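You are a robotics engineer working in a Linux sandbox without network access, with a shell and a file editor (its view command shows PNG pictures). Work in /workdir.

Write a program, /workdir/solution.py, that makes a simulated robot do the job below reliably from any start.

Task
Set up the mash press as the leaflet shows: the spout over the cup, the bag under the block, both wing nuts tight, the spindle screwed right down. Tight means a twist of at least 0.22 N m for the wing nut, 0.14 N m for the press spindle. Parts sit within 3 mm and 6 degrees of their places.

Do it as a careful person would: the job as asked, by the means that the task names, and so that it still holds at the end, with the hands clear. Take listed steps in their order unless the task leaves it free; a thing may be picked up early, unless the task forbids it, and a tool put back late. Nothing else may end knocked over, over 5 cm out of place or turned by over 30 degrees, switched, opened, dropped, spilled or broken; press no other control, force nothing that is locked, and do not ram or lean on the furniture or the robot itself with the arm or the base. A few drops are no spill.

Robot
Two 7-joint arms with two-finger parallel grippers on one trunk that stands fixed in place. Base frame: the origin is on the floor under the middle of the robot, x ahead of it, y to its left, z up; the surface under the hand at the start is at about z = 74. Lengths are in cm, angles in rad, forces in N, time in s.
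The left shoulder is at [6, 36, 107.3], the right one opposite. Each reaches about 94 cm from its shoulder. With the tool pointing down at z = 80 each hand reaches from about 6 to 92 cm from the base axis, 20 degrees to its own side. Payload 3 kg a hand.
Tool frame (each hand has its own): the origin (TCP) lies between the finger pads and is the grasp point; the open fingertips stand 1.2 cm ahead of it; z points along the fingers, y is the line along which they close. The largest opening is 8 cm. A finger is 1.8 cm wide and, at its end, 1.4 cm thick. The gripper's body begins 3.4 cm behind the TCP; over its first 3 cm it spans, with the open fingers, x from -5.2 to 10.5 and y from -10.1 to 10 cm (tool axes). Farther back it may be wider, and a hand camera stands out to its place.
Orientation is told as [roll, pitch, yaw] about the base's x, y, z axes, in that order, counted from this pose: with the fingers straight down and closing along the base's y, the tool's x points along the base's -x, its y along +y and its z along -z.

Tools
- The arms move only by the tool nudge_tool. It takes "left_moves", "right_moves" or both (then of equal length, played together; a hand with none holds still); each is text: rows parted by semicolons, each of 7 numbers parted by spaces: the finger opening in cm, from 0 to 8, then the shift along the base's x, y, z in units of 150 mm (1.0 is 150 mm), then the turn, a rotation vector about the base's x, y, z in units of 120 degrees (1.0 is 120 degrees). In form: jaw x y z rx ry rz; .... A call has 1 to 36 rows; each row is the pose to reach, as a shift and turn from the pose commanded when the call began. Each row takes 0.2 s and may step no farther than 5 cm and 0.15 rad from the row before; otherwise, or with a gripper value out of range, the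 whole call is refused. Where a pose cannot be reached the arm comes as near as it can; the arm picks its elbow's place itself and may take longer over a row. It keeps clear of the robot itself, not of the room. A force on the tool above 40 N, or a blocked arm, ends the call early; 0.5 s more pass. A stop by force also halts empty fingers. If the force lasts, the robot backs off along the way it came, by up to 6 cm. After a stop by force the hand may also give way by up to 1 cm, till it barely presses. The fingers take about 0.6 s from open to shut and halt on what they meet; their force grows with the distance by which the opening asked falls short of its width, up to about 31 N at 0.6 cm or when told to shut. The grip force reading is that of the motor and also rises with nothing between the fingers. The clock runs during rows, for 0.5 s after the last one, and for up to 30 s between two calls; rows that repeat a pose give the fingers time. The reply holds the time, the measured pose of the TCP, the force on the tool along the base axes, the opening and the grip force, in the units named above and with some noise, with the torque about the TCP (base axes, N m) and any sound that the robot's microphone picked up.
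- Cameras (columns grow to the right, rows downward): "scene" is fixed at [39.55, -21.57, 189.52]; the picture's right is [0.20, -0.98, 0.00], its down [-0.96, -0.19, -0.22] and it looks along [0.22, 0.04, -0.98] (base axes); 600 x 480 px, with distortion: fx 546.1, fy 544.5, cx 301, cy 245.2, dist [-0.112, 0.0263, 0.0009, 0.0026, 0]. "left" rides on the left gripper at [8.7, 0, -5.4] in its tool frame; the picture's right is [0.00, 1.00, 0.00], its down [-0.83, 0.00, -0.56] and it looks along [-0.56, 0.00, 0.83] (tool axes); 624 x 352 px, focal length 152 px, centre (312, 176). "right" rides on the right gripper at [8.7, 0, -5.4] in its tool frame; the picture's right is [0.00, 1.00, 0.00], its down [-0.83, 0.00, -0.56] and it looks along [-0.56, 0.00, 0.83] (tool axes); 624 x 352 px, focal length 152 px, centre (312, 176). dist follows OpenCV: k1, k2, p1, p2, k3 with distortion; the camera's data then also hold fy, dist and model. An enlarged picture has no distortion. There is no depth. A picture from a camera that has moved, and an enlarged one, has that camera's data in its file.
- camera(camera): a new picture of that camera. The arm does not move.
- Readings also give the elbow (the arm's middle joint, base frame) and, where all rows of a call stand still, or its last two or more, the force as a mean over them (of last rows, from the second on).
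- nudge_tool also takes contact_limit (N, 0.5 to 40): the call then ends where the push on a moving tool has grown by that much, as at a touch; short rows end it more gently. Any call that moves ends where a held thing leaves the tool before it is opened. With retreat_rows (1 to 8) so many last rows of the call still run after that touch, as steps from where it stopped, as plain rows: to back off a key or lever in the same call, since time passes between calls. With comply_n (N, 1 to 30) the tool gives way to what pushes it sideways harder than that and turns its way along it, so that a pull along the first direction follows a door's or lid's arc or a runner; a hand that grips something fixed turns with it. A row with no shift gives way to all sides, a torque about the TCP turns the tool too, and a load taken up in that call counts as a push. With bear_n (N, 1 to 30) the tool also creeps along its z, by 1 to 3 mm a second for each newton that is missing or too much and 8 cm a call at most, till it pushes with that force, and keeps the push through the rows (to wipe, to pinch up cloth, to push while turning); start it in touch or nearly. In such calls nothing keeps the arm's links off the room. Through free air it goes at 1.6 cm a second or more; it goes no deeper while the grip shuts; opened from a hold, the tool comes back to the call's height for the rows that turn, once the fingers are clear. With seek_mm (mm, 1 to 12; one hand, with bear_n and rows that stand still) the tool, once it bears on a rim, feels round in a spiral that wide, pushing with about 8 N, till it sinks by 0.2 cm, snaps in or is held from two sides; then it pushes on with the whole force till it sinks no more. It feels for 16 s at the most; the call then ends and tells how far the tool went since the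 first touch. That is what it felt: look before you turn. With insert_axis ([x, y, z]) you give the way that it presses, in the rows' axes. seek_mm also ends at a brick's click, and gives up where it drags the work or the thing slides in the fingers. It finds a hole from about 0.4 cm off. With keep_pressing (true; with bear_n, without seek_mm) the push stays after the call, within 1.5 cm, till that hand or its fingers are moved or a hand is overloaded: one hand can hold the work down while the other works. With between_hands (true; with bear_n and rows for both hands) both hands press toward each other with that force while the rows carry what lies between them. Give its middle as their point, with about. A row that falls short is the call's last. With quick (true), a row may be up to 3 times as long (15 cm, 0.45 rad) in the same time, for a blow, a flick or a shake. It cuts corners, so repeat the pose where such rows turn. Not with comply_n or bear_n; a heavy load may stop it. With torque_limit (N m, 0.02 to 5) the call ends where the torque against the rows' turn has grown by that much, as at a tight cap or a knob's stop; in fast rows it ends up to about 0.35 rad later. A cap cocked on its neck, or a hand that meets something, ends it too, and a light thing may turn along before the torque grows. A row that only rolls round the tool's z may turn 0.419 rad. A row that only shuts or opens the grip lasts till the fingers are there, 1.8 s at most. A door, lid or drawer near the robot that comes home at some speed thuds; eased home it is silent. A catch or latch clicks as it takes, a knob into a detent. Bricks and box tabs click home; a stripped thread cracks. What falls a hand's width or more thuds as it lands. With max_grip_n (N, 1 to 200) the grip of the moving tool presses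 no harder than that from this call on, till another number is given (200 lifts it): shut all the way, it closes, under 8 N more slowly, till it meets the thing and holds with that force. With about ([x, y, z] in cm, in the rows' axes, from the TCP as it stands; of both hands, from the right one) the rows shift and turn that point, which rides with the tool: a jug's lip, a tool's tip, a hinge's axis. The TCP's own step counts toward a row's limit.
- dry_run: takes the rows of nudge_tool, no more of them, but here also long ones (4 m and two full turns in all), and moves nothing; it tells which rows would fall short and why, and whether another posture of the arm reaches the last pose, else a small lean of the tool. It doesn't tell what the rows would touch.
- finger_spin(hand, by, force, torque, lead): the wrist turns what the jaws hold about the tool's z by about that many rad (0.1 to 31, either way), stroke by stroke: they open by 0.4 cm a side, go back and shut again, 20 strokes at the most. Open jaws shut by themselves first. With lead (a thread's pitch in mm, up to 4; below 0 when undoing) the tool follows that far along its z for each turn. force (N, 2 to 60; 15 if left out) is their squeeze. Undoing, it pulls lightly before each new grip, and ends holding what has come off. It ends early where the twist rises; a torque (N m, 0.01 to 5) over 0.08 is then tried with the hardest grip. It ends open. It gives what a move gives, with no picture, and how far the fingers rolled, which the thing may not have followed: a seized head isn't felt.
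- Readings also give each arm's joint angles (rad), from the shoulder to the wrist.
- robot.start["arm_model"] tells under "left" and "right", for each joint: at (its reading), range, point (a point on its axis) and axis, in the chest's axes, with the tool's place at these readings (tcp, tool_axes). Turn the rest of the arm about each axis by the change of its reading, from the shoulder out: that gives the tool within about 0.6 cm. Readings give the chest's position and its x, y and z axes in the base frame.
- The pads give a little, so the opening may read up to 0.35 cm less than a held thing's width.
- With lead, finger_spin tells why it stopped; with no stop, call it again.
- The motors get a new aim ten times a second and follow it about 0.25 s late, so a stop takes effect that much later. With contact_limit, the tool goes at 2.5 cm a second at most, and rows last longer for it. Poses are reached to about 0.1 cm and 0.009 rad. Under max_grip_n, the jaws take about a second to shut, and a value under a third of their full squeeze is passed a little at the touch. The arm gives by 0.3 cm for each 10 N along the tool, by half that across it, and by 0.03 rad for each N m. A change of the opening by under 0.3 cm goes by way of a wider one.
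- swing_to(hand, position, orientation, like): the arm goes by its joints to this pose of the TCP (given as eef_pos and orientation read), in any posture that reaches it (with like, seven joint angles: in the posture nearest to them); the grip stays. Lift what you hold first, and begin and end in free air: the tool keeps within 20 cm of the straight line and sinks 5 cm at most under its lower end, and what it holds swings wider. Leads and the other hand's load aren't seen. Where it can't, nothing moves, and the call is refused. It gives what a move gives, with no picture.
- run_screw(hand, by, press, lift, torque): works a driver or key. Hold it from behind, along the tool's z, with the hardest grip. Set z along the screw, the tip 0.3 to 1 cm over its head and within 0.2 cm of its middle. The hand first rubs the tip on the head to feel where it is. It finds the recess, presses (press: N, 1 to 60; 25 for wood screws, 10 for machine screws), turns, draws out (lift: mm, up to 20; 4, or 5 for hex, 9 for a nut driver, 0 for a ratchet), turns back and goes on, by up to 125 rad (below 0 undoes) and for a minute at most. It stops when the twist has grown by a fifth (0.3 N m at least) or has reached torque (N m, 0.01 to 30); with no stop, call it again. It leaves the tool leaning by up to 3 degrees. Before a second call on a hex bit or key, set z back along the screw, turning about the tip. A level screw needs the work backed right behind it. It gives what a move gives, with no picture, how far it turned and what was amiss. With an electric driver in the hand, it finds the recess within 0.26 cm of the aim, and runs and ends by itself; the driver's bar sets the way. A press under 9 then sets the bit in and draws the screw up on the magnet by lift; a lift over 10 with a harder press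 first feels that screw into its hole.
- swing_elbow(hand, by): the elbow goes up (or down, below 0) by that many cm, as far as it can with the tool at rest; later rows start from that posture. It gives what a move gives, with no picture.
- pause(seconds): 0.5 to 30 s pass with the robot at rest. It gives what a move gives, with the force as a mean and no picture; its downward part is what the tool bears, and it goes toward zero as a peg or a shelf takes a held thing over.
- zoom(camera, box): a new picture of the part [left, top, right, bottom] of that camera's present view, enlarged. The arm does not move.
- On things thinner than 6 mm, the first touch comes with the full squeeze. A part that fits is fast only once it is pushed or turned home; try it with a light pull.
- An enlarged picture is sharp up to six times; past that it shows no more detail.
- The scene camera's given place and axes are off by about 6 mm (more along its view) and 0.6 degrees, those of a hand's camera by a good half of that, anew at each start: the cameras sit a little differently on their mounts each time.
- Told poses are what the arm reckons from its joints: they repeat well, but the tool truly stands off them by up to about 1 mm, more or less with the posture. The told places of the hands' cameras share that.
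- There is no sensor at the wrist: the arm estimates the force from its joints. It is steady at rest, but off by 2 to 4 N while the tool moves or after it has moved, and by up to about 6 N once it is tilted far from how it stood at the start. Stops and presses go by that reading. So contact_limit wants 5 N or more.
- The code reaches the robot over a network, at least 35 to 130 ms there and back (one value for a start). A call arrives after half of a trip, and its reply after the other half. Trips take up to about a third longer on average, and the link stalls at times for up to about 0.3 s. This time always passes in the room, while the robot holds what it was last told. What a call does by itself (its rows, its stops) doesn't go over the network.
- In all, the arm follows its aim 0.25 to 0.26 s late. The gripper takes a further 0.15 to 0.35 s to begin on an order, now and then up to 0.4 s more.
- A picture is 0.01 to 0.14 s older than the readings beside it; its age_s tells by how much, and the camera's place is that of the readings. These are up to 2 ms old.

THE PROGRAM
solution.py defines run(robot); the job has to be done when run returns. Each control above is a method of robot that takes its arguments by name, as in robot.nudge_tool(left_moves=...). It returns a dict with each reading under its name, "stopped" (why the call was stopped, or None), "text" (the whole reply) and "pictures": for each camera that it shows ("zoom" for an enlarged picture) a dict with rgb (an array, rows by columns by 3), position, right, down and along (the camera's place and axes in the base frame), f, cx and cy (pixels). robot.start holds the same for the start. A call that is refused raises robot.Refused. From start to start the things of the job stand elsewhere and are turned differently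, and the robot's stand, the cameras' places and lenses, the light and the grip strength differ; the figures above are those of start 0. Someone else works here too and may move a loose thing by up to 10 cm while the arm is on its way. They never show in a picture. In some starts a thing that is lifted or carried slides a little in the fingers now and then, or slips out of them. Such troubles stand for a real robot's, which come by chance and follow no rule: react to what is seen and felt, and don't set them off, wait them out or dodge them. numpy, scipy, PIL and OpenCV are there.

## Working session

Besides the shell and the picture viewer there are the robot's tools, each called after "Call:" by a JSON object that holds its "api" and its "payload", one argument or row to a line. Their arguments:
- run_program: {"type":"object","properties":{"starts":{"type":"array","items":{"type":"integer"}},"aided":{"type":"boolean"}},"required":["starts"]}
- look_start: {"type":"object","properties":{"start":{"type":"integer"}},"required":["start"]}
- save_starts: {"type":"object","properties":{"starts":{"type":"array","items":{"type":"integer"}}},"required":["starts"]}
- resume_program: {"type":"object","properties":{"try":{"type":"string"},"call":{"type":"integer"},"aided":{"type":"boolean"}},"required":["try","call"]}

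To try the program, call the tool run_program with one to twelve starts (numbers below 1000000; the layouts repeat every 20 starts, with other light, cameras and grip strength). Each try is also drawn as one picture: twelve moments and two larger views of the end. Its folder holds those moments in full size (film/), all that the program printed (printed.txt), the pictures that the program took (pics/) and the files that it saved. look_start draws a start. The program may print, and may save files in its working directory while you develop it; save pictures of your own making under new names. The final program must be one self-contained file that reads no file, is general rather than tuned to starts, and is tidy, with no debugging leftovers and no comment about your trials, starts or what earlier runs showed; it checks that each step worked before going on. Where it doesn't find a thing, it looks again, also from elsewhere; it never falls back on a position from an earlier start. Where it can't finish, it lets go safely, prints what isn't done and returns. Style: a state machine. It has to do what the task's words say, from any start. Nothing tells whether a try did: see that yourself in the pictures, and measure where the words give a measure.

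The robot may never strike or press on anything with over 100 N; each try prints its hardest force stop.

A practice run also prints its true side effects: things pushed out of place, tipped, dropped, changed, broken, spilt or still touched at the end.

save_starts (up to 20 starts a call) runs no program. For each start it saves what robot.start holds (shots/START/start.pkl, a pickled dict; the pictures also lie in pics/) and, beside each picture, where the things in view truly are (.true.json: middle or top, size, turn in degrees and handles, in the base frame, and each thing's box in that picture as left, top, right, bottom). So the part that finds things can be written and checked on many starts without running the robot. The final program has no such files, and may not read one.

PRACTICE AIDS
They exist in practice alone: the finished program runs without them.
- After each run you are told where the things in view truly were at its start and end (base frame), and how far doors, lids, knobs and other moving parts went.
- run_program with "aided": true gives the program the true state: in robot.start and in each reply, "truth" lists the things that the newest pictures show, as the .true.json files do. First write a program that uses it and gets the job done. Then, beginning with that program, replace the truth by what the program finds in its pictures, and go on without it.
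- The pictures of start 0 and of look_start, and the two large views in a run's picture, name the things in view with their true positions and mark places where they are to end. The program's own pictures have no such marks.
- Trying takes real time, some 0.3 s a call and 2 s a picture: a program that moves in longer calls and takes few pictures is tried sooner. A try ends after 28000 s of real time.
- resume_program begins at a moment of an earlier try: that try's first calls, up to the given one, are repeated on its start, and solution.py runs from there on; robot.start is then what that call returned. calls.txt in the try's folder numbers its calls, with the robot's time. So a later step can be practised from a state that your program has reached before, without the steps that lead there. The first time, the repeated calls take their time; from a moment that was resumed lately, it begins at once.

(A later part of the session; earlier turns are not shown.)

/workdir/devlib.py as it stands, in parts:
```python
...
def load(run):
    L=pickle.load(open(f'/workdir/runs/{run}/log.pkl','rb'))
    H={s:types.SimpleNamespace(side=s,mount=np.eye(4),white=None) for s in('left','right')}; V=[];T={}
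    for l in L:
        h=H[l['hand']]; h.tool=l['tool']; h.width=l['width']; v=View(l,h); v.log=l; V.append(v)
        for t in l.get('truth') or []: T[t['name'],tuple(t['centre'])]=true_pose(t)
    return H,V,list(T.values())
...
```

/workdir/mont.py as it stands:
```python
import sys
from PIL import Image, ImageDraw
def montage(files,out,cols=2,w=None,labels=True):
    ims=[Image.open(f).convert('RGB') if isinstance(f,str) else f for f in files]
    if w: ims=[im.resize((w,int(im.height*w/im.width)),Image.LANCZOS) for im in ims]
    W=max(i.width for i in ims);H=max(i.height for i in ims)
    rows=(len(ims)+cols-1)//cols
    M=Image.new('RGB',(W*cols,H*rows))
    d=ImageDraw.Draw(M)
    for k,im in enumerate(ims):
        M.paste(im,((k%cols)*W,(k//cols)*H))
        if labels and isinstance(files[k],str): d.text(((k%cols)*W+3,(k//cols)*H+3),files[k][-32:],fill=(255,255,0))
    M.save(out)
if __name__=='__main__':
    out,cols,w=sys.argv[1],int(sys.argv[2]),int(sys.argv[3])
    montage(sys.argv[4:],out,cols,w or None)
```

```bash
cd /workdir && cat src/25_things.py src/30_view.py src/40_arm.py
```

```text
# -------------------------------------------------------------------------------------- things
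# Each thing has its origin at the middle of its foot and stands as it does in the finished
# press, whose cup lies towards -x and whose posts stand along y.

BED = 4.5
SHOULDER = 16.0
STUD_TIP = 19.55
POST = 7.8
RING = -10.0

PRESS = [
    Box((-6.4, 6.4), (-10.0, 10.0), (0.6, BED), "walnut"),
    Box((-6.4, 6.4), (-12.1, 12.1), (0.0, 0.6), "walnut"),
    Box((-13.5, -6.4), (-3.9, 3.9), (0.0, 0.6), "walnut"),
    Tube(2.7, (0.6, 1.1), None, pose(RING), wall=0.45),
    *[Tube(0.35, (BED, 5.2), None, pose(x, y)) for x, y in product((-4.2, 4.2), repeat=2)],
    *[Tube(0.8, (BED, SHOULDER), None, pose(y=y)) for y in (-POST, POST)],
    *[Tube(0.4, (SHOULDER, STUD_TIP), None, pose(y=y)) for y in (-POST, POST)],
]
CUP = [Tube((2.1, 2.4), (0.0, 3.6), "blue", wall=0.2), Tube(2.0, (0.0, 0.25), "blue")]
PAN = [
    Tube(5.5, (0.0, 1.75), "white", wall=0.45),
    Tube(5.5, (1.75, 2.0), "navy", wall=0.45),
    Tube(5.1, (0.0, 0.3), "white"),
    Tube(2.86, (0.3, 1.0), "white"),
    Tube(0.55, (5.4, 8.9), "white", pose(z=0.83, turn=(0, -PI / 2, 0))),
]
BARREL = [Tube(3.5, (0.0, 6.6), "steel", wall=0.3)]
BAG = [Tube(2.85, (0.0, 5.2), "cream")]
BLOCK = [Tube(3.1, (0.0, 2.2), "pine"), Tube(1.4, (2.2, 3.6), "brass")]
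BEAM = [
    Box((-1.8, 1.8), (-9.8, 9.8), (0.0, 2.0), "pine"),
    Tube(1.5, (2.0, 2.8), "brass", wall=0.8),
    *[Tube(0.45, (2.0, 2.01), None, pose(y=y)) for y in (-POST, POST)],
]
NUT = [
    Tube(0.95, (0.0, 1.2), "brass", wall=0.5),
    *[Box(xs, (-0.2, 0.2), (0.7, 2.3), "brass") for xs in ((-2.05, -0.95), (0.95, 2.05))],
]
SPINDLE = [Tube(0.5, (0.0, 3.2), "steel"), Tube(0.6, (3.2, 8.2), "steel"),
           Tube(2.3, (8.2, 10.0), "red")]


def gripper(opening):
    """The hand in its tool frame: two fingers of three pieces each, then its body and camera."""
    pieces = []
    for side, (inner, outer, zs) in product((-1, 1), ((0.0, 1.4, (-0.5, 1.2)), (0.2, 2.1, (-1.6, -0.5)),
                                                      (0.8, 2.6, (-3.4, -1.6)))):
        pieces.append(Box((-0.9, 0.9), sorted(side * (opening / 2 + y) for y in (inner, outer)), zs))
    return pieces + [
        Box((-2.2, 2.2), (-10.2, 10.2), (-6.0, -3.4)),
        Box((-3.2, 3.2), (-10.2, 10.2), (-10.4, -6.0)),
        Box((-5.2, -2.9), (-1.6, 1.6), (-8.2, -3.8)),
        Box((3.2, 9.0), (-1.3, 1.3), (-10.4, -7.0)),
        Box((7.0, 10.9), (-1.3, 1.3), (-8.1, -4.5)),
    ]


@dataclass
class Kind:
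    """A kind of thing: its shape and what it is found by."""
    pieces: list
    mark: object                # a piece whose colour stands out
    period: float = 0.0         # the turn about its z after which it looks the same; 0 if round
    rests: tuple = (np.eye(4),)  # the ways in which it can lie on the table

    def __post_init__(self):
        self.size = max(2 * piece.half.max() for piece in self.pieces)
        self.skin, self.colours = skin(self.pieces, min(self.size / 9, 1.2))


def lying(pieces, tilt, spin=0.0):
    """The pose of a thing that rests on the table, tipped over about x by tilt."""
    tipped = pose(turn=(tilt, 0, 0)) @ yawed(spin)
    return pose(z=-carry(tipped, skin(pieces, 0.1)[0])[:, 2].min()) @ tipped


KINDS = {
    "press": Kind(PRESS, Box((-6.4, 6.4), (-10.0, 10.0), (BED - 0.6, BED), "walnut"), 2 * PI),
    "cup": Kind(CUP, Tube(2.2, (2.0, 3.6), "blue")),
    "pan": Kind(PAN, PAN[1], 2 * PI),
    "barrel": Kind(BARREL, Tube(3.0, (6.0, 6.6), "dark")),
    "bag": Kind(BAG, Tube(2.7, (4.0, 5.2), "cream")),
    "block": Kind(BLOCK, BLOCK[1]),
    "beam": Kind(BEAM, BEAM[0], PI),
    "nut": Kind(NUT, Tube(0.95, (0.6, 1.4), "brass"), PI),
    "spindle": Kind(SPINDLE, SPINDLE[2], 2 * PI, (lying(SPINDLE, np.radians(79.5)),)),
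}


# -------------------------------------------------------------------------------------- vision

# Redness, yellowness and lightness against the table's grey: usual values and their spread.
COLOURS = {
    "blue": ((-0.65, -0.40, -0.5), (0.30, 0.16, 0.9)),
    "navy": ((-0.05, -0.22, -0.2), (0.07, 0.09, 0.6)),
    "red": ((0.90, 0.03, -0.5), (0.28, 0.12, 0.9)),
    "brass": ((0.26, 0.90, -0.3), (0.12, 0.30, 0.9)),
    "pine": ((0.20, 0.33, -0.1), (0.06, 0.09, 0.7)),
    "walnut": ((0.30, 0.17, -0.5), (0.10, 0.08, 0.6)),
    "cream": ((0.05, 0.14, 0.1), (0.04, 0.045, 0.45)),
    "white": ((0.01, 0.02, 0.35), (0.05, 0.06, 0.35)),
    "steel": ((0.00, -0.01, -0.5), (0.05, 0.06, 0.6)),
    "dark": ((0.00, -0.01, -1.3), (0.07, 0.07, 0.45)),
    "table": ((0.00, 0.00, -0.15), (0.05, 0.055, 0.55)),
}


def sample(image, pixels):
    """Values of an image between its pixels; 0 outside."""
    flat = pixels.reshape(-1, 2).astype(np.float32).clip(-1e4, 1e4)
    padded = np.resize(flat, (len(flat) // 1024 + 1, 1024, 2))
    values = cv2.remap(image, padded, None, cv2.INTER_LINEAR).reshape(-1, *image.shape[2:])
    return values[:len(flat)].reshape(*pixels.shape[:-1], *image.shape[2:])


class View:
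    """One picture of a hand camera."""

    def __init__(self, picture, hand):
        self.hand, self.tool = hand, hand.tool
        self.fingers = placed(gripper(hand.width)[:7], self.tool)
        self.rgb = picture["rgb"].astype(np.float32)
        self.focal = picture["f"]
        self.centre = np.array([picture["cx"], picture["cy"]]) - 0.5
        axes = np.array([picture[name] for name in ("right", "down", "along")]).T
        self.told = pose(*picture["position"], Rotation.from_matrix(axes).as_rotvec())
        self.cache = {}

    @property
    def camera(self):
        return self.told @ self.hand.mount

    def project(self, points, camera=None):
        camera = self.camera if camera is None else camera
        local = (points - camera[:3, 3]) @ camera[:3, :3]
        return self.centre + self.focal * local[..., :2] / np.maximum(local[..., 2:], 0.01)

    def scale(self, point):
        """Pixels for each cm at that point."""
        return self.focal / max((point - self.camera[:3, 3]) @ self.camera[:3, 2], 1.0)

    def sees(self, points, screens=()):
        pixels = self.project(points)
        inside = np.all((pixels > 3) & (pixels < np.array(self.rgb.shape[1::-1]) - 4), axis=-1)
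        inside[inside] = ~hidden([*screens, *self.fingers], points[inside], self.camera[:3, 3])
        return inside

    def likeness(self, colour):
        """How well each pixel fits the colour, from 0 to 1."""
        if "tones" not in self.cache:
            logs = np.log(cv2.GaussianBlur(self.rgb, (0, 0), 0.8) / self.hand.white + 0.05)
            self.cache["tones"] = logs @ np.array([[1, 0, 1 / 3], [-1, 1, 1 / 3], [0, -1, 1 / 3]])
        if colour not in self.cache:
            usual, spread = COLOURS[colour]
            misfit = (((self.cache["tones"] - usual) / spread) ** 2).sum(axis=-1)
            self.cache[colour] = np.exp(-(misfit / 4) ** 2).astype(np.float32)
        return self.cache[colour]

    def contrast(self, pixels, normals, blur):
        """How strongly the picture changes across, and not along, lines with these normals."""
        blur = round(blur * 2) / 2
        if blur not in self.cache:
            smooth = cv2.GaussianBlur(self.rgb, (0, 0), blur * 0.9)
            level = cv2.GaussianBlur(self.rgb.mean(axis=2), (0, 0), 5 * blur) + 25
            dy, dx = np.array(np.gradient(smooth, axis=(0, 1))) * (blur / level)[..., None]
            self.cache[blur] = np.dstack([(dx * dx - dy * dy).mean(2), (2 * dx * dy).mean(2)])
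        tensor = sample(self.cache[blur], pixels)
        x, y = normals[..., 0], normals[..., 1]
        return np.sqrt(np.maximum(tensor[..., 0] * (x * x - y * y) + tensor[..., 1] * 2 * x * y, 0))


def sureness(contrast):
    return contrast ** 2 / (contrast ** 2 + 0.025 ** 2)


class Trace:
    """The outline that a thing would have in a view, and the edges found near it."""

    def __init__(self, view, kind, place, screens):
        self.view = view
        solids = placed(kind.pieces, place)
        self.scale = view.scale((place @ kind.mark.frame)[:3, 3])
        self.blur = max(1.0, 0.035 * self.scale)
        points, ways = outline(solids, view.camera[:3, 3], kind.size / 28)
        seen = view.sees(points, [*solids, *screens])
        points, ways = points[seen], ways[seen]
        self.points = carry(inverse(place), points)
        self.pixels = view.project(points)
        self.normals = unit(view.project(points + 0.01 * ways) - self.pixels)[:, ::-1] * (1, -1)

    def agreement(self, shifts=np.zeros((1, 2)), blur=1.0):
        """The share of the outline that lies on edges, for each shift of it in the picture."""
        pixels = self.pixels + shifts[:, None]
        return sureness(self.view.contrast(pixels, self.normals, blur * self.blur)).mean(axis=1)

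    def slide(self, slack):
        """Shifts the whole outline by up to slack cm to where it fits best."""
        for blur in (2.0, 1.0):
            run = spaced(-slack * self.scale, slack * self.scale, blur * self.blur)
            shifts = np.array(list(product(run, run)))
            self.pixels = self.pixels + shifts[np.argmax(self.agreement(shifts, blur))]
            slack = 2.5 * self.blur / self.scale

    def snap(self, reach):
        """Moves each point to the clearest edge within reach cm across the outline."""
        reach = max(reach * self.scale, 1.8 * self.blur)
        run = spaced(-reach, reach, self.blur / 2)
        pixels = self.pixels[:, None] + run[:, None] * self.normals[:, None]
        profile = self.view.contrast(pixels, self.normals[:, None], self.blur)
        before, middle, after = profile[:, :-2], profile[:, 1:-1], profile[:, 2:]
        merit = np.where((middle >= before) & (middle > after), middle, 0)
        best = np.argmax(merit * np.exp(-(run[1:-1] / reach) ** 2), axis=1)[:, None]
        before, middle, after, merit = (np.take_along_axis(values, best, 1)[:, 0]
                                        for values in (before, middle, after, merit))
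        between = (after - before) / np.maximum(4 * middle - 2 * before - 2 * after, 1e-9)
        across = run[1:-1][best[:, 0]] + between.clip(-0.5, 0.5) * (run[1] - run[0])
        self.pixels = self.pixels + across[:, None] * self.normals
        self.weights = sureness(merit)

    def misfit(self, place, mount):
        pixels = self.view.project(carry(place, self.points), self.view.told @ mount)
        return ((pixels - self.pixels) * self.normals).sum(axis=1) / self.blur


def traces(views, kind, place, screens):
    found = [Trace(view, kind, place, screens) for view in views]
    return [trace for trace in found if len(trace.points) >= 12]


ON_TABLE = (3.0, 3.0, 0.0, 0.0, 0.0, 1.0)


def refine(views, kind, start, screens=(), slack=0.5, play=ON_TABLE, frame=None, mount_of=None):
    """Fits a thing's outline to the pictures and returns its pose.

    play tells how far it may shift along and turn about the axes of frame. With mount_of, the
    seat of that hand's camera is fitted along with it.
    """
    frame = pose(*start[:3, 3]) if frame is None else frame
    spread = np.r_[play, np.array([0.4, 0.4, 0.4, 0.008, 0.008, 0.008]) * bool(mount_of)]
    free = np.flatnonzero(spread)
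    values = np.zeros(12)
    if mount_of:
        values[6:] = *mount_of.mount[:3, 3], *cv2.Rodrigues(mount_of.mount[:3, :3])[0][:, 0]
    held = inverse(frame) @ start

    def place_at(values):
        return frame @ pose(*values[:3], values[3:6]) @ held

    def misfits(values):
        place, mount = place_at(values), pose(*values[6:9], values[9:])
        return np.concatenate([
            trace.misfit(place, mount if trace.view.hand is mount_of else trace.view.hand.mount)
            for trace in found])

    for reach in (0.3, 0.2, 0.1, 0.1):
        found = traces(views, kind, place_at(values), screens)
        if not found:
            break
        for trace in found:
            if slack:
                trace.slide(slack)
            trace.snap(reach)
        slack = 0
        trust = np.concatenate([trace.weights * 60 / (len(trace.points) + 40) for trace in found])
        for softness in (3.0, 1.5, 0.7):
            misfit = misfits(values)
            slopes = np.array([(misfits(values + 1e-4 * np.eye(12)[k]) - misfit) / 1e-4 for k in free])
            weighted = slopes * trust / (1 + (misfit / (softness + 3 * np.median(abs(misfit)))) ** 2)
            prior = 1 / spread[free] ** 2
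            values[free] -= np.linalg.solve(weighted @ slopes.T + np.diag(prior),
                                            weighted @ misfit + prior * values[free])
        if mount_of:
            mount_of.mount = pose(*values[6:9], values[9:])
    return place_at(values)


def colour_match(views, kind, place, screens=()):
    """The share of a thing's visible surface that has its colours, each colour counting alike."""
    points = carry(place, kind.skin)
    solids = [*placed(kind.pieces, place), *screens]
    shares = {colour: [] for colour in kind.colours if colour}
    for view in views:
        seen, pixels = view.sees(points, solids), view.project(points)
        for colour, values in shares.items():
            values.extend(sample(view.likeness(colour), pixels[seen & (kind.colours == colour)]))
    return np.mean([np.mean(values) for values in shares.values() if values] or [0.0])


def belief(views, kind, place, screens=()):
    """How well a thing at this place explains the pictures, from 0 to 1."""
    found = traces(views, kind, place, screens)
    if not found:
        return 0.0
    edges = np.average([trace.agreement()[0] for trace in found],
                       weights=[len(trace.points) for trace in found])
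    return np.sqrt(edges * colour_match(views, kind, place, screens))


CELL = 0.4
GRID = np.stack(np.meshgrid(np.arange(26, 110, CELL), np.arange(-76, 44, CELL), indexing="ij"), -1)


def from_above(views, colour, height, screens=()):
    """For each view: how the colour lies in the plane at that height; NaN where it is unseen."""
    points = np.dstack([GRID, np.full(GRID.shape[:2], TABLE + height)]).reshape(-1, 3)
    maps = []
    for view in views:
        values = sample(view.likeness(colour), view.project(points))
        maps.append(np.where(view.sees(points), values, np.nan).reshape(GRID.shape[:2]))
    taken = distance(screens, points).reshape(GRID.shape[:2]) < 0.3
    return np.where(taken, np.nan, maps)


def guesses(views, kind, rest, screens):
    """Lists of poses, one for each spot where the kind's mark shows on the table."""
    middle = (rest @ kind.mark.frame)[:3, 3]
    maps = from_above(views, kind.mark.colour, middle[2], screens)
    shown = np.nansum(maps, axis=0) / (np.isfinite(maps).sum(axis=0) + 0.5)
    period = kind.period if tilt_of(rest) < 0.1 else 2 * PI
    yaws = centred(0, period, min(0.3, 1.2 / kind.size)) if period else [0.0]
    turned = [yawed(yaw) @ pose(*-middle[:2]) @ rest for yaw in yaws]
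    count = int(np.linalg.norm(kind.mark.half) / CELL) + 5
    run = np.arange(-count, count + 1) * CELL
    patch = np.stack(np.meshgrid(run, run, middle[2:], indexing="ij"), -1)[:, :, 0]
    merits = []
    for place in turned:
        gap = distance(placed([kind.mark], place), patch)
        inside, around = gap < 0.1, (gap > 0.7) & (gap < 1.7)
        merits.append(cv2.filter2D(shown, -1, inside / inside.sum() - 0.7 * around / around.sum()))
    merits = np.array(merits)
    best = merits.max(axis=0)
    peaks = (best == ndimage.maximum_filter(best, 9)) & (best > max(0.08, 0.3 * best.max()))
    for i, j in sorted(np.argwhere(peaks), key=lambda cell: -best[tuple(cell)])[:8]:
        yield [pose(*GRID[i, j], TABLE) @ place
               for place, merit in zip(turned, merits[:, i, j]) if merit > 0.85 * best[i, j]]


def search(views, kind, screens=(), rests=None):
    """Where such a thing may lie on the table: (belief, pose) pairs, the best first."""
    results = []
    for rest in kind.rests if rests is None else rests:
        for places in guesses(views, kind, rest, screens):
            spot = (places[0] @ kind.mark.frame)[:3, 3]
            near = sorted((view for view in views if view.sees(spot[None], screens)[0]),
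                          key=lambda view: -view.scale(spot))[:4]
            if colour_match(near, kind, places[0], screens) > 0.15:
                place = max(places, key=lambda place: rough_belief(near[:3], kind, place))
                place = refine(near, kind, place, screens, slack=0.5 + 0.04 * kind.size)
                results.append((belief(near, kind, place, screens), place))
    return sorted(results, key=lambda result: -result[0])


def rough_belief(views, kind, place):
    """Like belief, for a place that may be half a cm off."""
    edges = []
    for trace in traces(views, kind, place, ()):
        run = np.linspace(-0.45, 0.45, 5) * trace.scale
        edges.append(trace.agreement(np.array(list(product(run, run)))).max())
    return np.mean(edges or [0.0]) * (colour_match(views, kind, place) + 0.3)


def table_grey(views):
    """The colour in which a hand's camera shows the table."""
    points = np.array(list(product(range(40, 82), range(-50, 20), [TABLE])))
    return np.median(np.concatenate(
        [sample(view.rgb, view.project(points[view.sees(points)])) for view in views]), axis=0)


# ---------------------------------------------------------------------------------------- arms

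class Hand:
    """One arm with its gripper and camera."""

    def __init__(self, link, side):
        self.link, self.side = link, side
        self.sign = 1 if side == "right" else -1
        model = link.robot.start["arm_model"][side]
        self.shoulder = np.array(model["point"][0]) + link.reply["chest position"]
        self.jaw = min(8.0, self.width)
        self.mount = np.eye(4)
        self.white = None

    def reading(self, name):
        return np.array(self.link.reply[f"{self.side}_{name}"], float)

    @property
    def width(self):
        return float(self.reading("gripper_width"))

    @property
    def tool(self):
        matrix = np.eye(4)
        matrix[:3, :3] = Rotation.from_euler("xyz", self.reading("orientation")).as_matrix()
        matrix[:3, 3] = self.reading("eef_pos")
        return matrix @ FINGERS_DOWN

    @property
    def stance(self):
        tool = self.tool
        wrist = self.reading("joint angles")[6]
        return stance_of(tool, self.bearing(tool) - self.sign * wrist)

    def bearing(self, tool):
        return np.arctan2(*(tool[:3, 3] - self.shoulder)[1::-1])

    def play(self, stances, jaws=None, **options):
        """Sends the stances as rows, in as many calls as it takes; tells why it stopped early."""
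        jaws = jaws or [self.jaw] * len(stances)
        start = self.tool
        for first in range(0, len(stances), 36):
            rows = []
            for stance, jaw in zip(stances[first:first + 36], jaws[first:first + 36]):
                goal = tool_pose(stance)
                turn = Rotation.from_matrix(goal[:3, :3] @ start[:3, :3].T).as_rotvec()
                row = [jaw, *(goal - start)[:3, 3] / 15.0, *turn / np.radians(120)]
                rows.append(" ".join(f"{value:.5f}" for value in row))
                self.jaw = jaw
            reply = self.link.call("nudge_tool", **{f"{self.side}_moves": ";".join(rows)}, **options)
            if reply["stopped"]:
                return reply["stopped"]
            start = self.tool
        return None

    def move(self, *stances, step=4.0, **options):
        """Goes through the stances in straight lines."""
        rows, here = [], self.stance
        for goal in stances:
            change = goal - here
            turn = abs(change[3]) + np.linalg.norm(change[4:])
            count = int(np.ceil(max(np.linalg.norm(change[:3]) / step, turn / 0.13, 1)))
            rows += [here + change * k / count for k in range(1, count + 1)]
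            here = goal
        return self.play(rows + [here], **options)


class Link:
    """The robot and its newest readings."""

    def __init__(self, robot):
        self.robot, self.reply = robot, robot.start

    def call(self, control, **arguments):
        self.reply = getattr(self.robot, control)(**arguments)
        return self.reply
```

```bash
cd /workdir && cat devlib.py t_det.py t_close.py solution.py; nproc; free -g
```

```text
import pickle,glob,time,sys,os,types
from PIL import Image, ImageDraw
from mont import montage
for f in sorted(glob.glob('/workdir/src/*.py')): exec(compile(open(f).read(),f,'exec'))
np.set_printoptions(precision=2,suppress=True,linewidth=170)
STARTS=[0,1,4,5,7,8,10,11,12,14,15,19]
def true_pose(t):
    n=t['name']; x,y,z=t['centre']; a=np.radians(t['yaw'])
    if n=='drip cup': return 'cup',yawed(0,x,y,z-1.8)
    if n=='perforated barrel': return 'barrel',yawed(0,x,y,z-3.3)
    if n=='cassava mash bag': return 'bag',yawed(a,x,y,z-2.6)
    if n=='pressing block': return 'block',yawed(0,x,y,z-1.8)
    if n=='cross beam': return 'beam',yawed(a-PI/2,x,y,z-1.4)
    if n=='wing nut': return 'nut',yawed(a,x,y,z-1.2)
    if n=='drip pan': return 'pan',yawed(a+PI/2,x,y,z-1.0)@pose(1.7)
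    if n=='press spindle': return 'spindle',yawed(a,x,y,z)@pose(turn=(np.radians(t['tilt']),0,0))@pose(z=-5)
    return n,yawed(a,x,y,z)
def load(run):
    L=pickle.load(open(f'/workdir/runs/{run}/log.pkl','rb'))
    H={s:types.SimpleNamespace(side=s,mount=np.eye(4),white=None) for s in('left','right')}; V=[];T={}
    for l in L:
        h=H[l['hand']]; h.tool=l['tool']; h.width=l['width']; v=View(l,h); v.log=l; V.append(v)
        for t in l.get('truth') or []: T[t['name'],tuple(t['centre'])]=true_pose(t)
    return H,V,list(T.values())
def draw(v,items,scale=1):
    im=Image.fromarray(v.rgb.astype(np.uint8)); im=im.resize((int(im.width*scale),int(im.height*scale)),Image.BICUBIC); d=ImageDraw.Draw(im)
    for kind,P,*rest in items:
        t=Trace(v,KINDS[kind] if isinstance(kind,str) else kind,P,rest[0] if rest else ())
        for u,w in (t.pixels+.5)*scale: d.rectangle((u-.5,w-.5,u+.5,w+.5),fill=(0,255,0))
    return im
def vec(P): return np.r_[P[:3,3],np.degrees(Rotation.from_matrix(P[:3,:3]).as_rotvec())]
from devlib import *
ims=[]
for k in eval(sys.argv[1]):
    H,V,T=load(f'020_start{k}'); t0=time.time()
    for h in H.values(): h.white=table_grey([v for v in V if v.hand is h])
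    R=[v for v in V if v.hand is H['right']]; Lf=[v for v in V if v.hand is H['left']]
    K=KINDS['press']; res=search(R,K); P=res[0][1]
    P=refine(R,K,P,slack=0.8,mount_of=H['right']); refine(Lf,K,P,slack=0.8,play=(0,)*6,mount_of=H['left'])
    print(k,'press',np.array([r[0] for r in res]),round(belief(R,K,P),2),vec(P)[[0,1,5]],'R',vec(H['right'].mount),'L',vec(H['left'].mount),f'{time.time()-t0:.1f}s')
    scr=placed(PRESS,P); items=[('press',P)]; line=''
    for n in list(KINDS)[1:]:
        t0=time.time(); res=search(V,KINDS[n],scr); c=2 if n=='nut' else 1
        line+=f' {n}'
        for b,Q in res[:c]:
            Tq=min((t for m,t in T if m==n),key=lambda t:np.linalg.norm(t[:3,3]-Q[:3,3]))
            e=(Q-Tq)[:2,3]; a=np.degrees(wrap(yaw_of(Q)-yaw_of(Tq),KINDS[n].period)) if KINDS[n].period else 0
            line+=f' {b:.2f}({e[0]*10:.0f},{e[1]*10:.0f},{a:.0f})'; items.append((n,Q,scr)); scr=scr+placed(KINDS[n].pieces,Q)
        line+=f'/{res[c][0] if len(res)>c else 0:.2f} {time.time()-t0:.1f}s'
    print(line,flush=True)
    ims+=[draw(V[i],items,1.5) for i in (1,4,6,8)]
montage(ims[:4],'tmp/a.png',2)
from devlib import *
L=pickle.load(open('runs/006_start0/log.pkl','rb'))
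H={s:types.SimpleNamespace(side=s,mount=np.eye(4),white=None) for s in('left','right')}; V=[]
for l in L:
    h=H[l['hand']]; h.tool=np.eye(4); h.tool[:3,:3]=l['R']; h.tool[:3,3]=l['tcp']; h.width=l.get('width',8); v=View(l,h); v.name=l['name']; V.append(v)
H['right'].mount=pose(.19,.17,-.35,np.radians([-.3,-.23,.25])); H['left'].mount=pose(-.01,-.22,-.21,np.radians([-.39,.39,-.45]))
_,VS,T=load('020_start0')
for h in H.values(): h.white=table_grey([v for v in VS if v.hand.side==h.side])
T=T+[('press',yawed(0,72.13,-14.11,74))]
if __name__=='__main__':
    print([(i,v.name,v.hand.side[0]) for i,v in enumerate(V)])
    ims=[]
    for n in sys.argv[1:]:
        vs=[v for v in V if v.name and n in v.name]
        P=min((P for m,P in T if m==n),key=lambda P:np.linalg.norm(vs[0].project(P[:3,3])-[312,176]))
        for v in vs[:3]:
            Q=refine([v],KINDS[n],P,slack=0.3); print(n,vec(inverse(P)@Q),round(belief([v],KINDS[n],Q),2))
            c=v.project(carry(Q,KINDS[n].skin)); (a,b),(c,d)=c.min(0),c.max(0); r=max(c-a,d-b)*.6; m=np.array([a+c,b+d])/2; s=470/(2*r)
            ims.append(draw(v,[(n,Q)],s).crop(tuple(int(x*s) for x in (*(m-r),*(m+r)))))
    montage(ims,'tmp/a.png',4)
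import pickle
for f in ('00_head','10_geometry','40_arm'): exec(open(f'/workdir/src/{f}.py').read())
SURVEY={'left':[(50,14,106,0,0,0.25),(72,8,106,-0.3,0,0.0),(64,14,106,-1.57,0,0.1),(66,10,106,-3.0,0,0.2)],
 'right':[(50,-32,106,0,0,0.25),(76,-46,106,0,0,0),(74,-18,106,0.3,0,0.1),(64,-28,106,1.57,0,0),(72,-38,106,3.0,0,0.15),(62,-22,106,-1.3,0,0)]}
PARK={'left':(34,48,112,0,0,0),'right':(34,-52,112,0,0,0)}
def run(robot):
    link=Link(robot); H={s:Hand(link,s) for s in('left','right')}; log=[]
    H['right'].move(np.array(PARK['right'],float))
    for s in ('left','right'):
        h=H[s]
        for st in SURVEY[s]:
            stop=h.move(np.array(st,float),step=4.8)
            r=robot.zoom(camera=s,box=[117,0,507,220])
            log.append(dict(r['pictures']['zoom'],hand=s,tool=h.tool,width=h.width,truth=r.get('truth'),q=h.reading('joint angles'),elbow=h.reading('elbow')))
            if stop or np.abs(h.stance-st).max()>0.3: print(s,st,stop,h.stance)
        if s=='left': h.move(np.array(PARK[s],float),step=4.8)
    pickle.dump(log,open('log.pkl','wb'))
2
               total        used        free      shared  buff/cache   available
Mem:               3           0           3           0           0           3
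Swap:              0           0           0
```

View /workdir/start0/pics/000_scene.png

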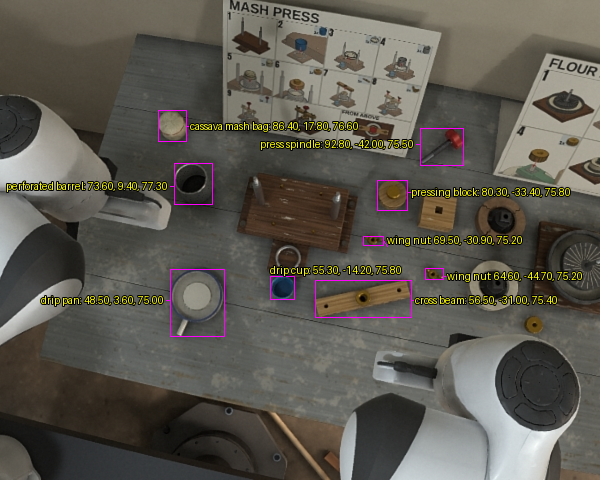

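```bash
cd /workdir && cat lay.py && python3 lay.py | head -40; cat mont.py; cat dev.py | head -80; ls shots | head -30
```

```text
import json,glob,sys
def truth(k):
    T={}
    for cam in ('scene','left','right'):
        for t in json.load(open(f'/workdir/shots/{k}/pics/000_{cam}.true.json'))['things']:
            T[(t['name'],tuple(t['centre']))]=t
    return list(T.values())
if __name__=='__main__':
  for k in range(20):
    T=truth(k)
    s=' '.join(f"{t['name'].split()[-1][:4]}({t['centre'][0]:.0f},{t['centre'][1]:.0f}"+(f",{t['yaw']:.0f})" if t['name'].split()[-1] in('spindle','beam','pan','nut') else ')') for t in sorted(T,key=lambda t:t['name'].split()[-1]))
    print(k,s)
0 bag(86,18) barr(74,9) beam(56,-31,-66) bloc(80,-33) cup(55,-14) nut(70,-31,-88) nut(65,-45,72) pan(48,4,-102) spin(93,-42,46)
1 bag(76,6) barr(77,-4) beam(45,-40,20) bloc(70,-39) cup(54,-7) nut(50,-27,-40) nut(50,-50,173) pan(57,10,88) spin(85,-49,81)
2 bag(75,3) barr(79,-8) beam(47,-42,126) bloc(71,-37) cup(50,-12) nut(53,-28,-92) nut(62,-39,-110) pan(60,6,89) spin(83,-49,-161)
3 bag(81,14) barr(82,4) beam(48,-30,62) bloc(81,-33) cup(53,-7) hold(78,-44) mill(65,-58) nut(59,-24,89) nut(68,-30,23) pan(53,8,-137) spin(63,-44,-157)
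4 bag(76,13) barr(66,9) beam(43,-40,-147) bloc(78,-39) cup(58,-11) nut(59,-42,-149) nut(78,-32,-112) pan(41,3,-111) spin(90,-48,171)
5 bag(56,-3) barr(69,2) beam(49,-40,154) bloc(73,-39) cup(52,-12) nut(63,-40,-146) nut(62,-51,-37) pan(61,17,175) spin(90,-50,30)
6 bag(79,8) barr(82,-4) beam(53,-24,-58) bloc(84,-24) cup(59,-7) nut(68,-33,-113) nut(54,-39,85) pan(63,9,-164) spin(81,-36,97)
7 bag(81,9) barr(84,-1) beam(56,-28,-27) bloc(84,-24) cup(54,1) mill(65,-58) nut(71,-34,154) nut(50,-43,164) nut(58,-68,90) pan(58,16,60) spin(71,-45,23)
8 bag(79,11) barr(84,-1) beam(52,-28,121) bloc(84,-32) cup(51,-7) nut(65,-30,0) nut(63,-34,172) pan(62,12,169) spin(71,-40,-134)
9 bag(79,10) barr(78,-11) beam(44,-32,27) bloc(74,-38) cup(55,-9) nut(63,-36,-135) nut(61,-46,-162) pan(63,8,-146) spin(84,-47,-4)
10 bag(83,9) barr(67,3) beam(54,-42,21) bloc(83,-32) cup(54,-15) nut(70,-32,100) nut(68,-41,-94) pan(62,20,100) spin(78,-48,109)
11 bag(67,4) barr(79,-12) beam(48,-30,-78) bloc(79,-37) cup(54,-6) nut(69,-39,87) nut(56,-44,-13) pan(51,14,-28) spin(84,-48,109)
12 bag(69,22) barr(80,12) beam(43,-26,61) bloc(83,-30) cup(57,-8) nut(69,-38,166) nut(68,-45,5) pan(61,7,-24) spin(94,-45,-174)
13 bag(73,18) barr(83,7) beam(45,-26,166) bloc(84,-23) cup(59,-5) nut(65,-32,77) nut(58,-38,13) pan(55,12,43) spin(80,-33,56)
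14 bag(78,25) barr(83,13) beam(53,-25,-117) bloc(86,-25) cup(65,1) nut(74,-26,-163) nut(64,-33,101) pan(68,12,78) spin(87,-41,-125)
15 bag(84,8) barr(79,-17) beam(40,-45,127) bloc(76,-39) cup(49,-10) hold(73,-48) mill(60,-62) nut(49,-31,-153) nut(64,-42,173) nut(53,-72,90) pan(61,9,27) spin(84,-48,-7)
16 bag(73,25) barr(72,7) beam(56,-36,-76) bloc(78,-34) cup(45,-12) nut(54,-18,-121) nut(64,-37,53) pan(55,16,22) spin(89,-42,-34)
17 bag(73,0) barr(79,-14) beam(45,-28,130) bloc(78,-38) cup(47,-11) mill(60,-62) nut(59,-42,-126) nut(63,-52,148) pan(54,6,82) spin(81,-50,177)
18 bag(88,16) barr(76,7) beam(52,-12,-56) bloc(81,-30) cup(58,3) hold(78,-44) mill(65,-58) nut(62,-35,-154) nut(59,-41,-94) nut(58,-68,90) pan(61,18,33) spin(94,-42,-43)
19 bag(74,19) barr(82,-27) beam(60,-40,-92) bloc(76,-39) cup(55,-3) nut(67,-35,82) nut(70,-49,-92) pan(52,14,-94) spin(84,-46,21)
import sys
from PIL import Image, ImageDraw
def montage(files,out,cols=2,w=None,labels=True):
    ims=[Image.open(f).convert('RGB') if isinstance(f,str) else f for f in files]
    if w: ims=[im.resize((w,int(im.height*w/im.width)),Image.LANCZOS) for im in ims]
    W=max(i.width for i in ims);H=max(i.height for i in ims)
    rows=(len(ims)+cols-1)//cols
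    M=Image.new('RGB',(W*cols,H*rows))
    d=ImageDraw.Draw(M)
    for k,im in enumerate(ims):
        M.paste(im,((k%cols)*W,(k//cols)*H))
        if labels and isinstance(files[k],str): d.text(((k%cols)*W+3,(k//cols)*H+3),files[k][-32:],fill=(255,255,0))
    M.save(out)
if __name__=='__main__':
    out,cols,w=sys.argv[1],int(sys.argv[2]),int(sys.argv[3])
    montage(sys.argv[4:],out,cols,w or None)
import numpy as np, time, pickle
from scipy.spatial.transform import Rotation as Rot
R0=np.diag([-1.,1.,-1.])
def rpy2R(o): return Rot.from_euler('xyz',o).as_matrix()@R0
def R2rpy(R): return Rot.from_matrix(R@R0).as_euler('xyz')
def down(yaw=0,pitch=0,roll=0):
    return Rot.from_euler('z',yaw).as_matrix()@Rot.from_euler('y',pitch).as_matrix()@Rot.from_euler('x',roll).as_matrix()@R0
class Dev:
    def __init__(s,robot):
        s.r=robot; s.last=robot.start; s.jaw={h:robot.start.get(h+'_gripper_width',8) for h in('left','right')}; s.log=[]
        s.jaw={h:min(8,v) for h,v in s.jaw.items()}
    def pose(s,h): return np.array(s.last[h+'_eef_pos']), rpy2R(s.last[h+'_orientation'])
    def call(s,name,**k):
        t=time.time(); r=getattr(s.r,name)(**k)
        if 'time' in r: s.last=r
        s.dt=time.time()-t
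        return r
    def move(s,h,p=None,R=None,jaw=None,step=3.0,hold=1,rstep=0.14,**k):
        p0,Ra=s.pose(h)
        p=p0 if p is None else np.array(p,float); R=Ra if R is None else R
        if jaw is not None: s.jaw[h]=jaw
        rv=Rot.from_matrix(R@Ra.T).as_rotvec(); d=p-p0
        n=int(max(1,np.ceil(np.linalg.norm(d)/step),np.ceil(np.linalg.norm(rv)/rstep)))
        n=min(n,36-hold)
        rows=[[s.jaw[h],*(d*min(i,n)/n/15),*(rv*min(i,n)/n/np.radians(120))] for i in range(1,n+1+hold)]
        r=s.call('nudge_tool',**{h+'_moves':';'.join(' '.join(f'{v:.5f}' for v in row) for row in rows)},**k)
        p1,R1=s.pose(h)
        print(f"{h} t={r['time']:.1f} rt={s.dt:.1f} p={p1} err={np.round(p1-p,2)} rerr={np.round(Rot.from_matrix(R1@R.T).as_rotvec(),3)} F={r[h+'_ft_force']} T={r[h+'_ft_torque']} w={r[h+'_gripper_width']} g={r[h+'_grasp_force']} stop={r['stopped']} pics={list(r.get('pictures',{}))}")
        return r
    def cam(s,h):
        p,R=s.pose(h)
        c=p+R@np.array([8.7,0,-5.4]); a=np.radians(34.3)
        return c, np.array([R@[0,1,0],R@[-np.cos(a),0,-np.sin(a)],R@[-np.sin(a),0,np.cos(a)]])
    def zoom_at(s,h,P,z=4):
        c,M=s.cam(h); v=M@(np.array(P)-c); u=312+152.1*v[0]/v[2]; w=176+152.1*v[1]/v[2]
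        W,H=624/z/2,352/z/2
        u=np.clip(u,W,624-W); w=np.clip(w,H,352-H)
        r=s.call('zoom',camera=h,box=[int(u-W),int(w-H),int(u+W),int(w+H)])
        pic=r['pictures']['zoom']; 
        print('zoom',pic['rgb'].shape,pic['f'],f'rt={s.dt:.1f}')
        return pic
    def shot(s,h,P=None,z=1,name=None):
        if z==1: pic=s.call('camera',camera=h)['pictures'][h]
        elif P is None:
            W,H=312/z,176/z
            pic=s.call('zoom',camera=h,box=[int(312-W),int(176-H)-20,int(312+W),int(176+H)-20])['pictures']['zoom']
        else: pic=s.zoom_at(h,P,z)
        p,R=s.pose(h)
        s.log.append(dict(pic,hand=h,tcp=p,R=R,name=name,q=s.last[h+'_joint angles'],width=s.last[h+'_gripper_width']))
        pickle.dump(s.log,open('log.pkl','wb'))
        return pic
    def view(s,h,P,R,dist,z=4,name=None,off=0.0):
        a=np.radians(34.3)+off
        al=R@[-np.sin(a),0,np.cos(a)]
        tcp=np.array(P)-dist*al-R@np.array([8.7,0,-5.4])
        s.move(h,tcp,R,step=4.5)
        return s.shot(h,P,z,name)
    def truth(s,name,h='right'):
        r=s.call('camera',camera=h)
        t=[x for x in r['truth'] if name in x['name']]
        print('   TRUTH',[(x['centre'],x['yaw'],x['tilt']) for x in t]); return t
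    def rows(s,h,rows,**k):
        r=s.call('nudge_tool',**{h+'_moves':';'.join(' '.join(f'{v:.5f}' for v in [w[0],*(np.array(w[1:4])/15),*(np.array(w[4:7])/np.radians(120))]) for w in rows)},**k)
        s.jaw[h]=rows[-1][0]
        s.show(h,r); return r
    def show(s,h,r):
        extra=[l for l in r['text'].split('\n') if not l.startswith(('time','left_','right_','chest','left joints','right joints'))]
        print(f"{h} t={r['time']:.1f} p={r[h+'_eef_pos']} o={r[h+'_orientation']} F={r[h+'_ft_force']} T={r[h+'_ft_torque']} w={r[h+'_gripper_width']} g={r[h+'_grasp_force']} stop={r['stopped']} {extra}")
    def grip(s,h,w,n=3,**k): return s.rows(h,[[w,0,0,0,0,0,0]]*n,**k)
def yaw_of(R):
    x=-R[:,0]; return np.arctan2(x[1],x[0])
0
1
10
11
12
13
14
15
16
17
18
19
2
20
21
3
32
38
4
5
6
7
8
9
```

```bash
cd /workdir && cat > t_show.py <<'EOF'
from devlib import *
H,V,T=load(f'020_start{sys.argv[1]}')
montage([Image.fromarray(v.rgb.astype(np.uint8)) for v in V],'tmp/a.png',3)
EOF
python3 t_show.py 4; python3 t_close.py bag nut spindle; cp tmp/a.png tmp/b.png; python3 t_show.py 4
```

```text
[(0, 'cal', 'l'), (1, 'cal', 'l'), (2, 'cal', 'l'), (3, 'cal', 'l'), (4, 'cal', 'l'), (5, 'cal', 'l'), (6, 'cal', 'l'), (7, 'pan', 'l'), (8, 'pan', 'l'), (9, 'pan', 'l'), (10, 'barrel', 'l'), (11, 'barrel', 'l'), (12, 'bag', 'l'), (13, 'bag', 'l'), (14, 'press', 'l'), (15, 'press', 'l'), (16, 'cup', 'l'), (17, 'cal', 'r'), (18, 'cal', 'r'), (19, 'cal', 'r'), (20, 'cal', 'r'), (21, 'cal', 'r'), (22, 'cal', 'r'), (23, 'cal', 'r'), (24, 'beam', 'r'), (25, 'beam', 'r'), (26, 'nut', 'r'), (27, 'nut', 'r'), (28, 'block', 'r'), (29, 'block', 'r'), (30, 'spindle', 'r'), (31, 'spindle', 'r'), (32, 'press', 'r'), (33, 'press', 'r'), (34, 'press', 'r'), (35, 'press', 'r')]
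bag [ 0.21 -0.46  0.    0.    0.   -7.5 ] 0.6
bag [ 0.28 -0.63  0.    0.    0.    4.36] 0.42
nut [-0.13 -0.14  0.    0.    0.    0.21] 0.68
nut [-0.27 -0.14  0.    0.    0.   -0.73] 0.66
spindle [ 0.13 -0.03  0.15  0.   -0.43 -0.08] 0.6
spindle [-0.04  0.01 -0.07  0.    0.22  0.04] 0.67
```

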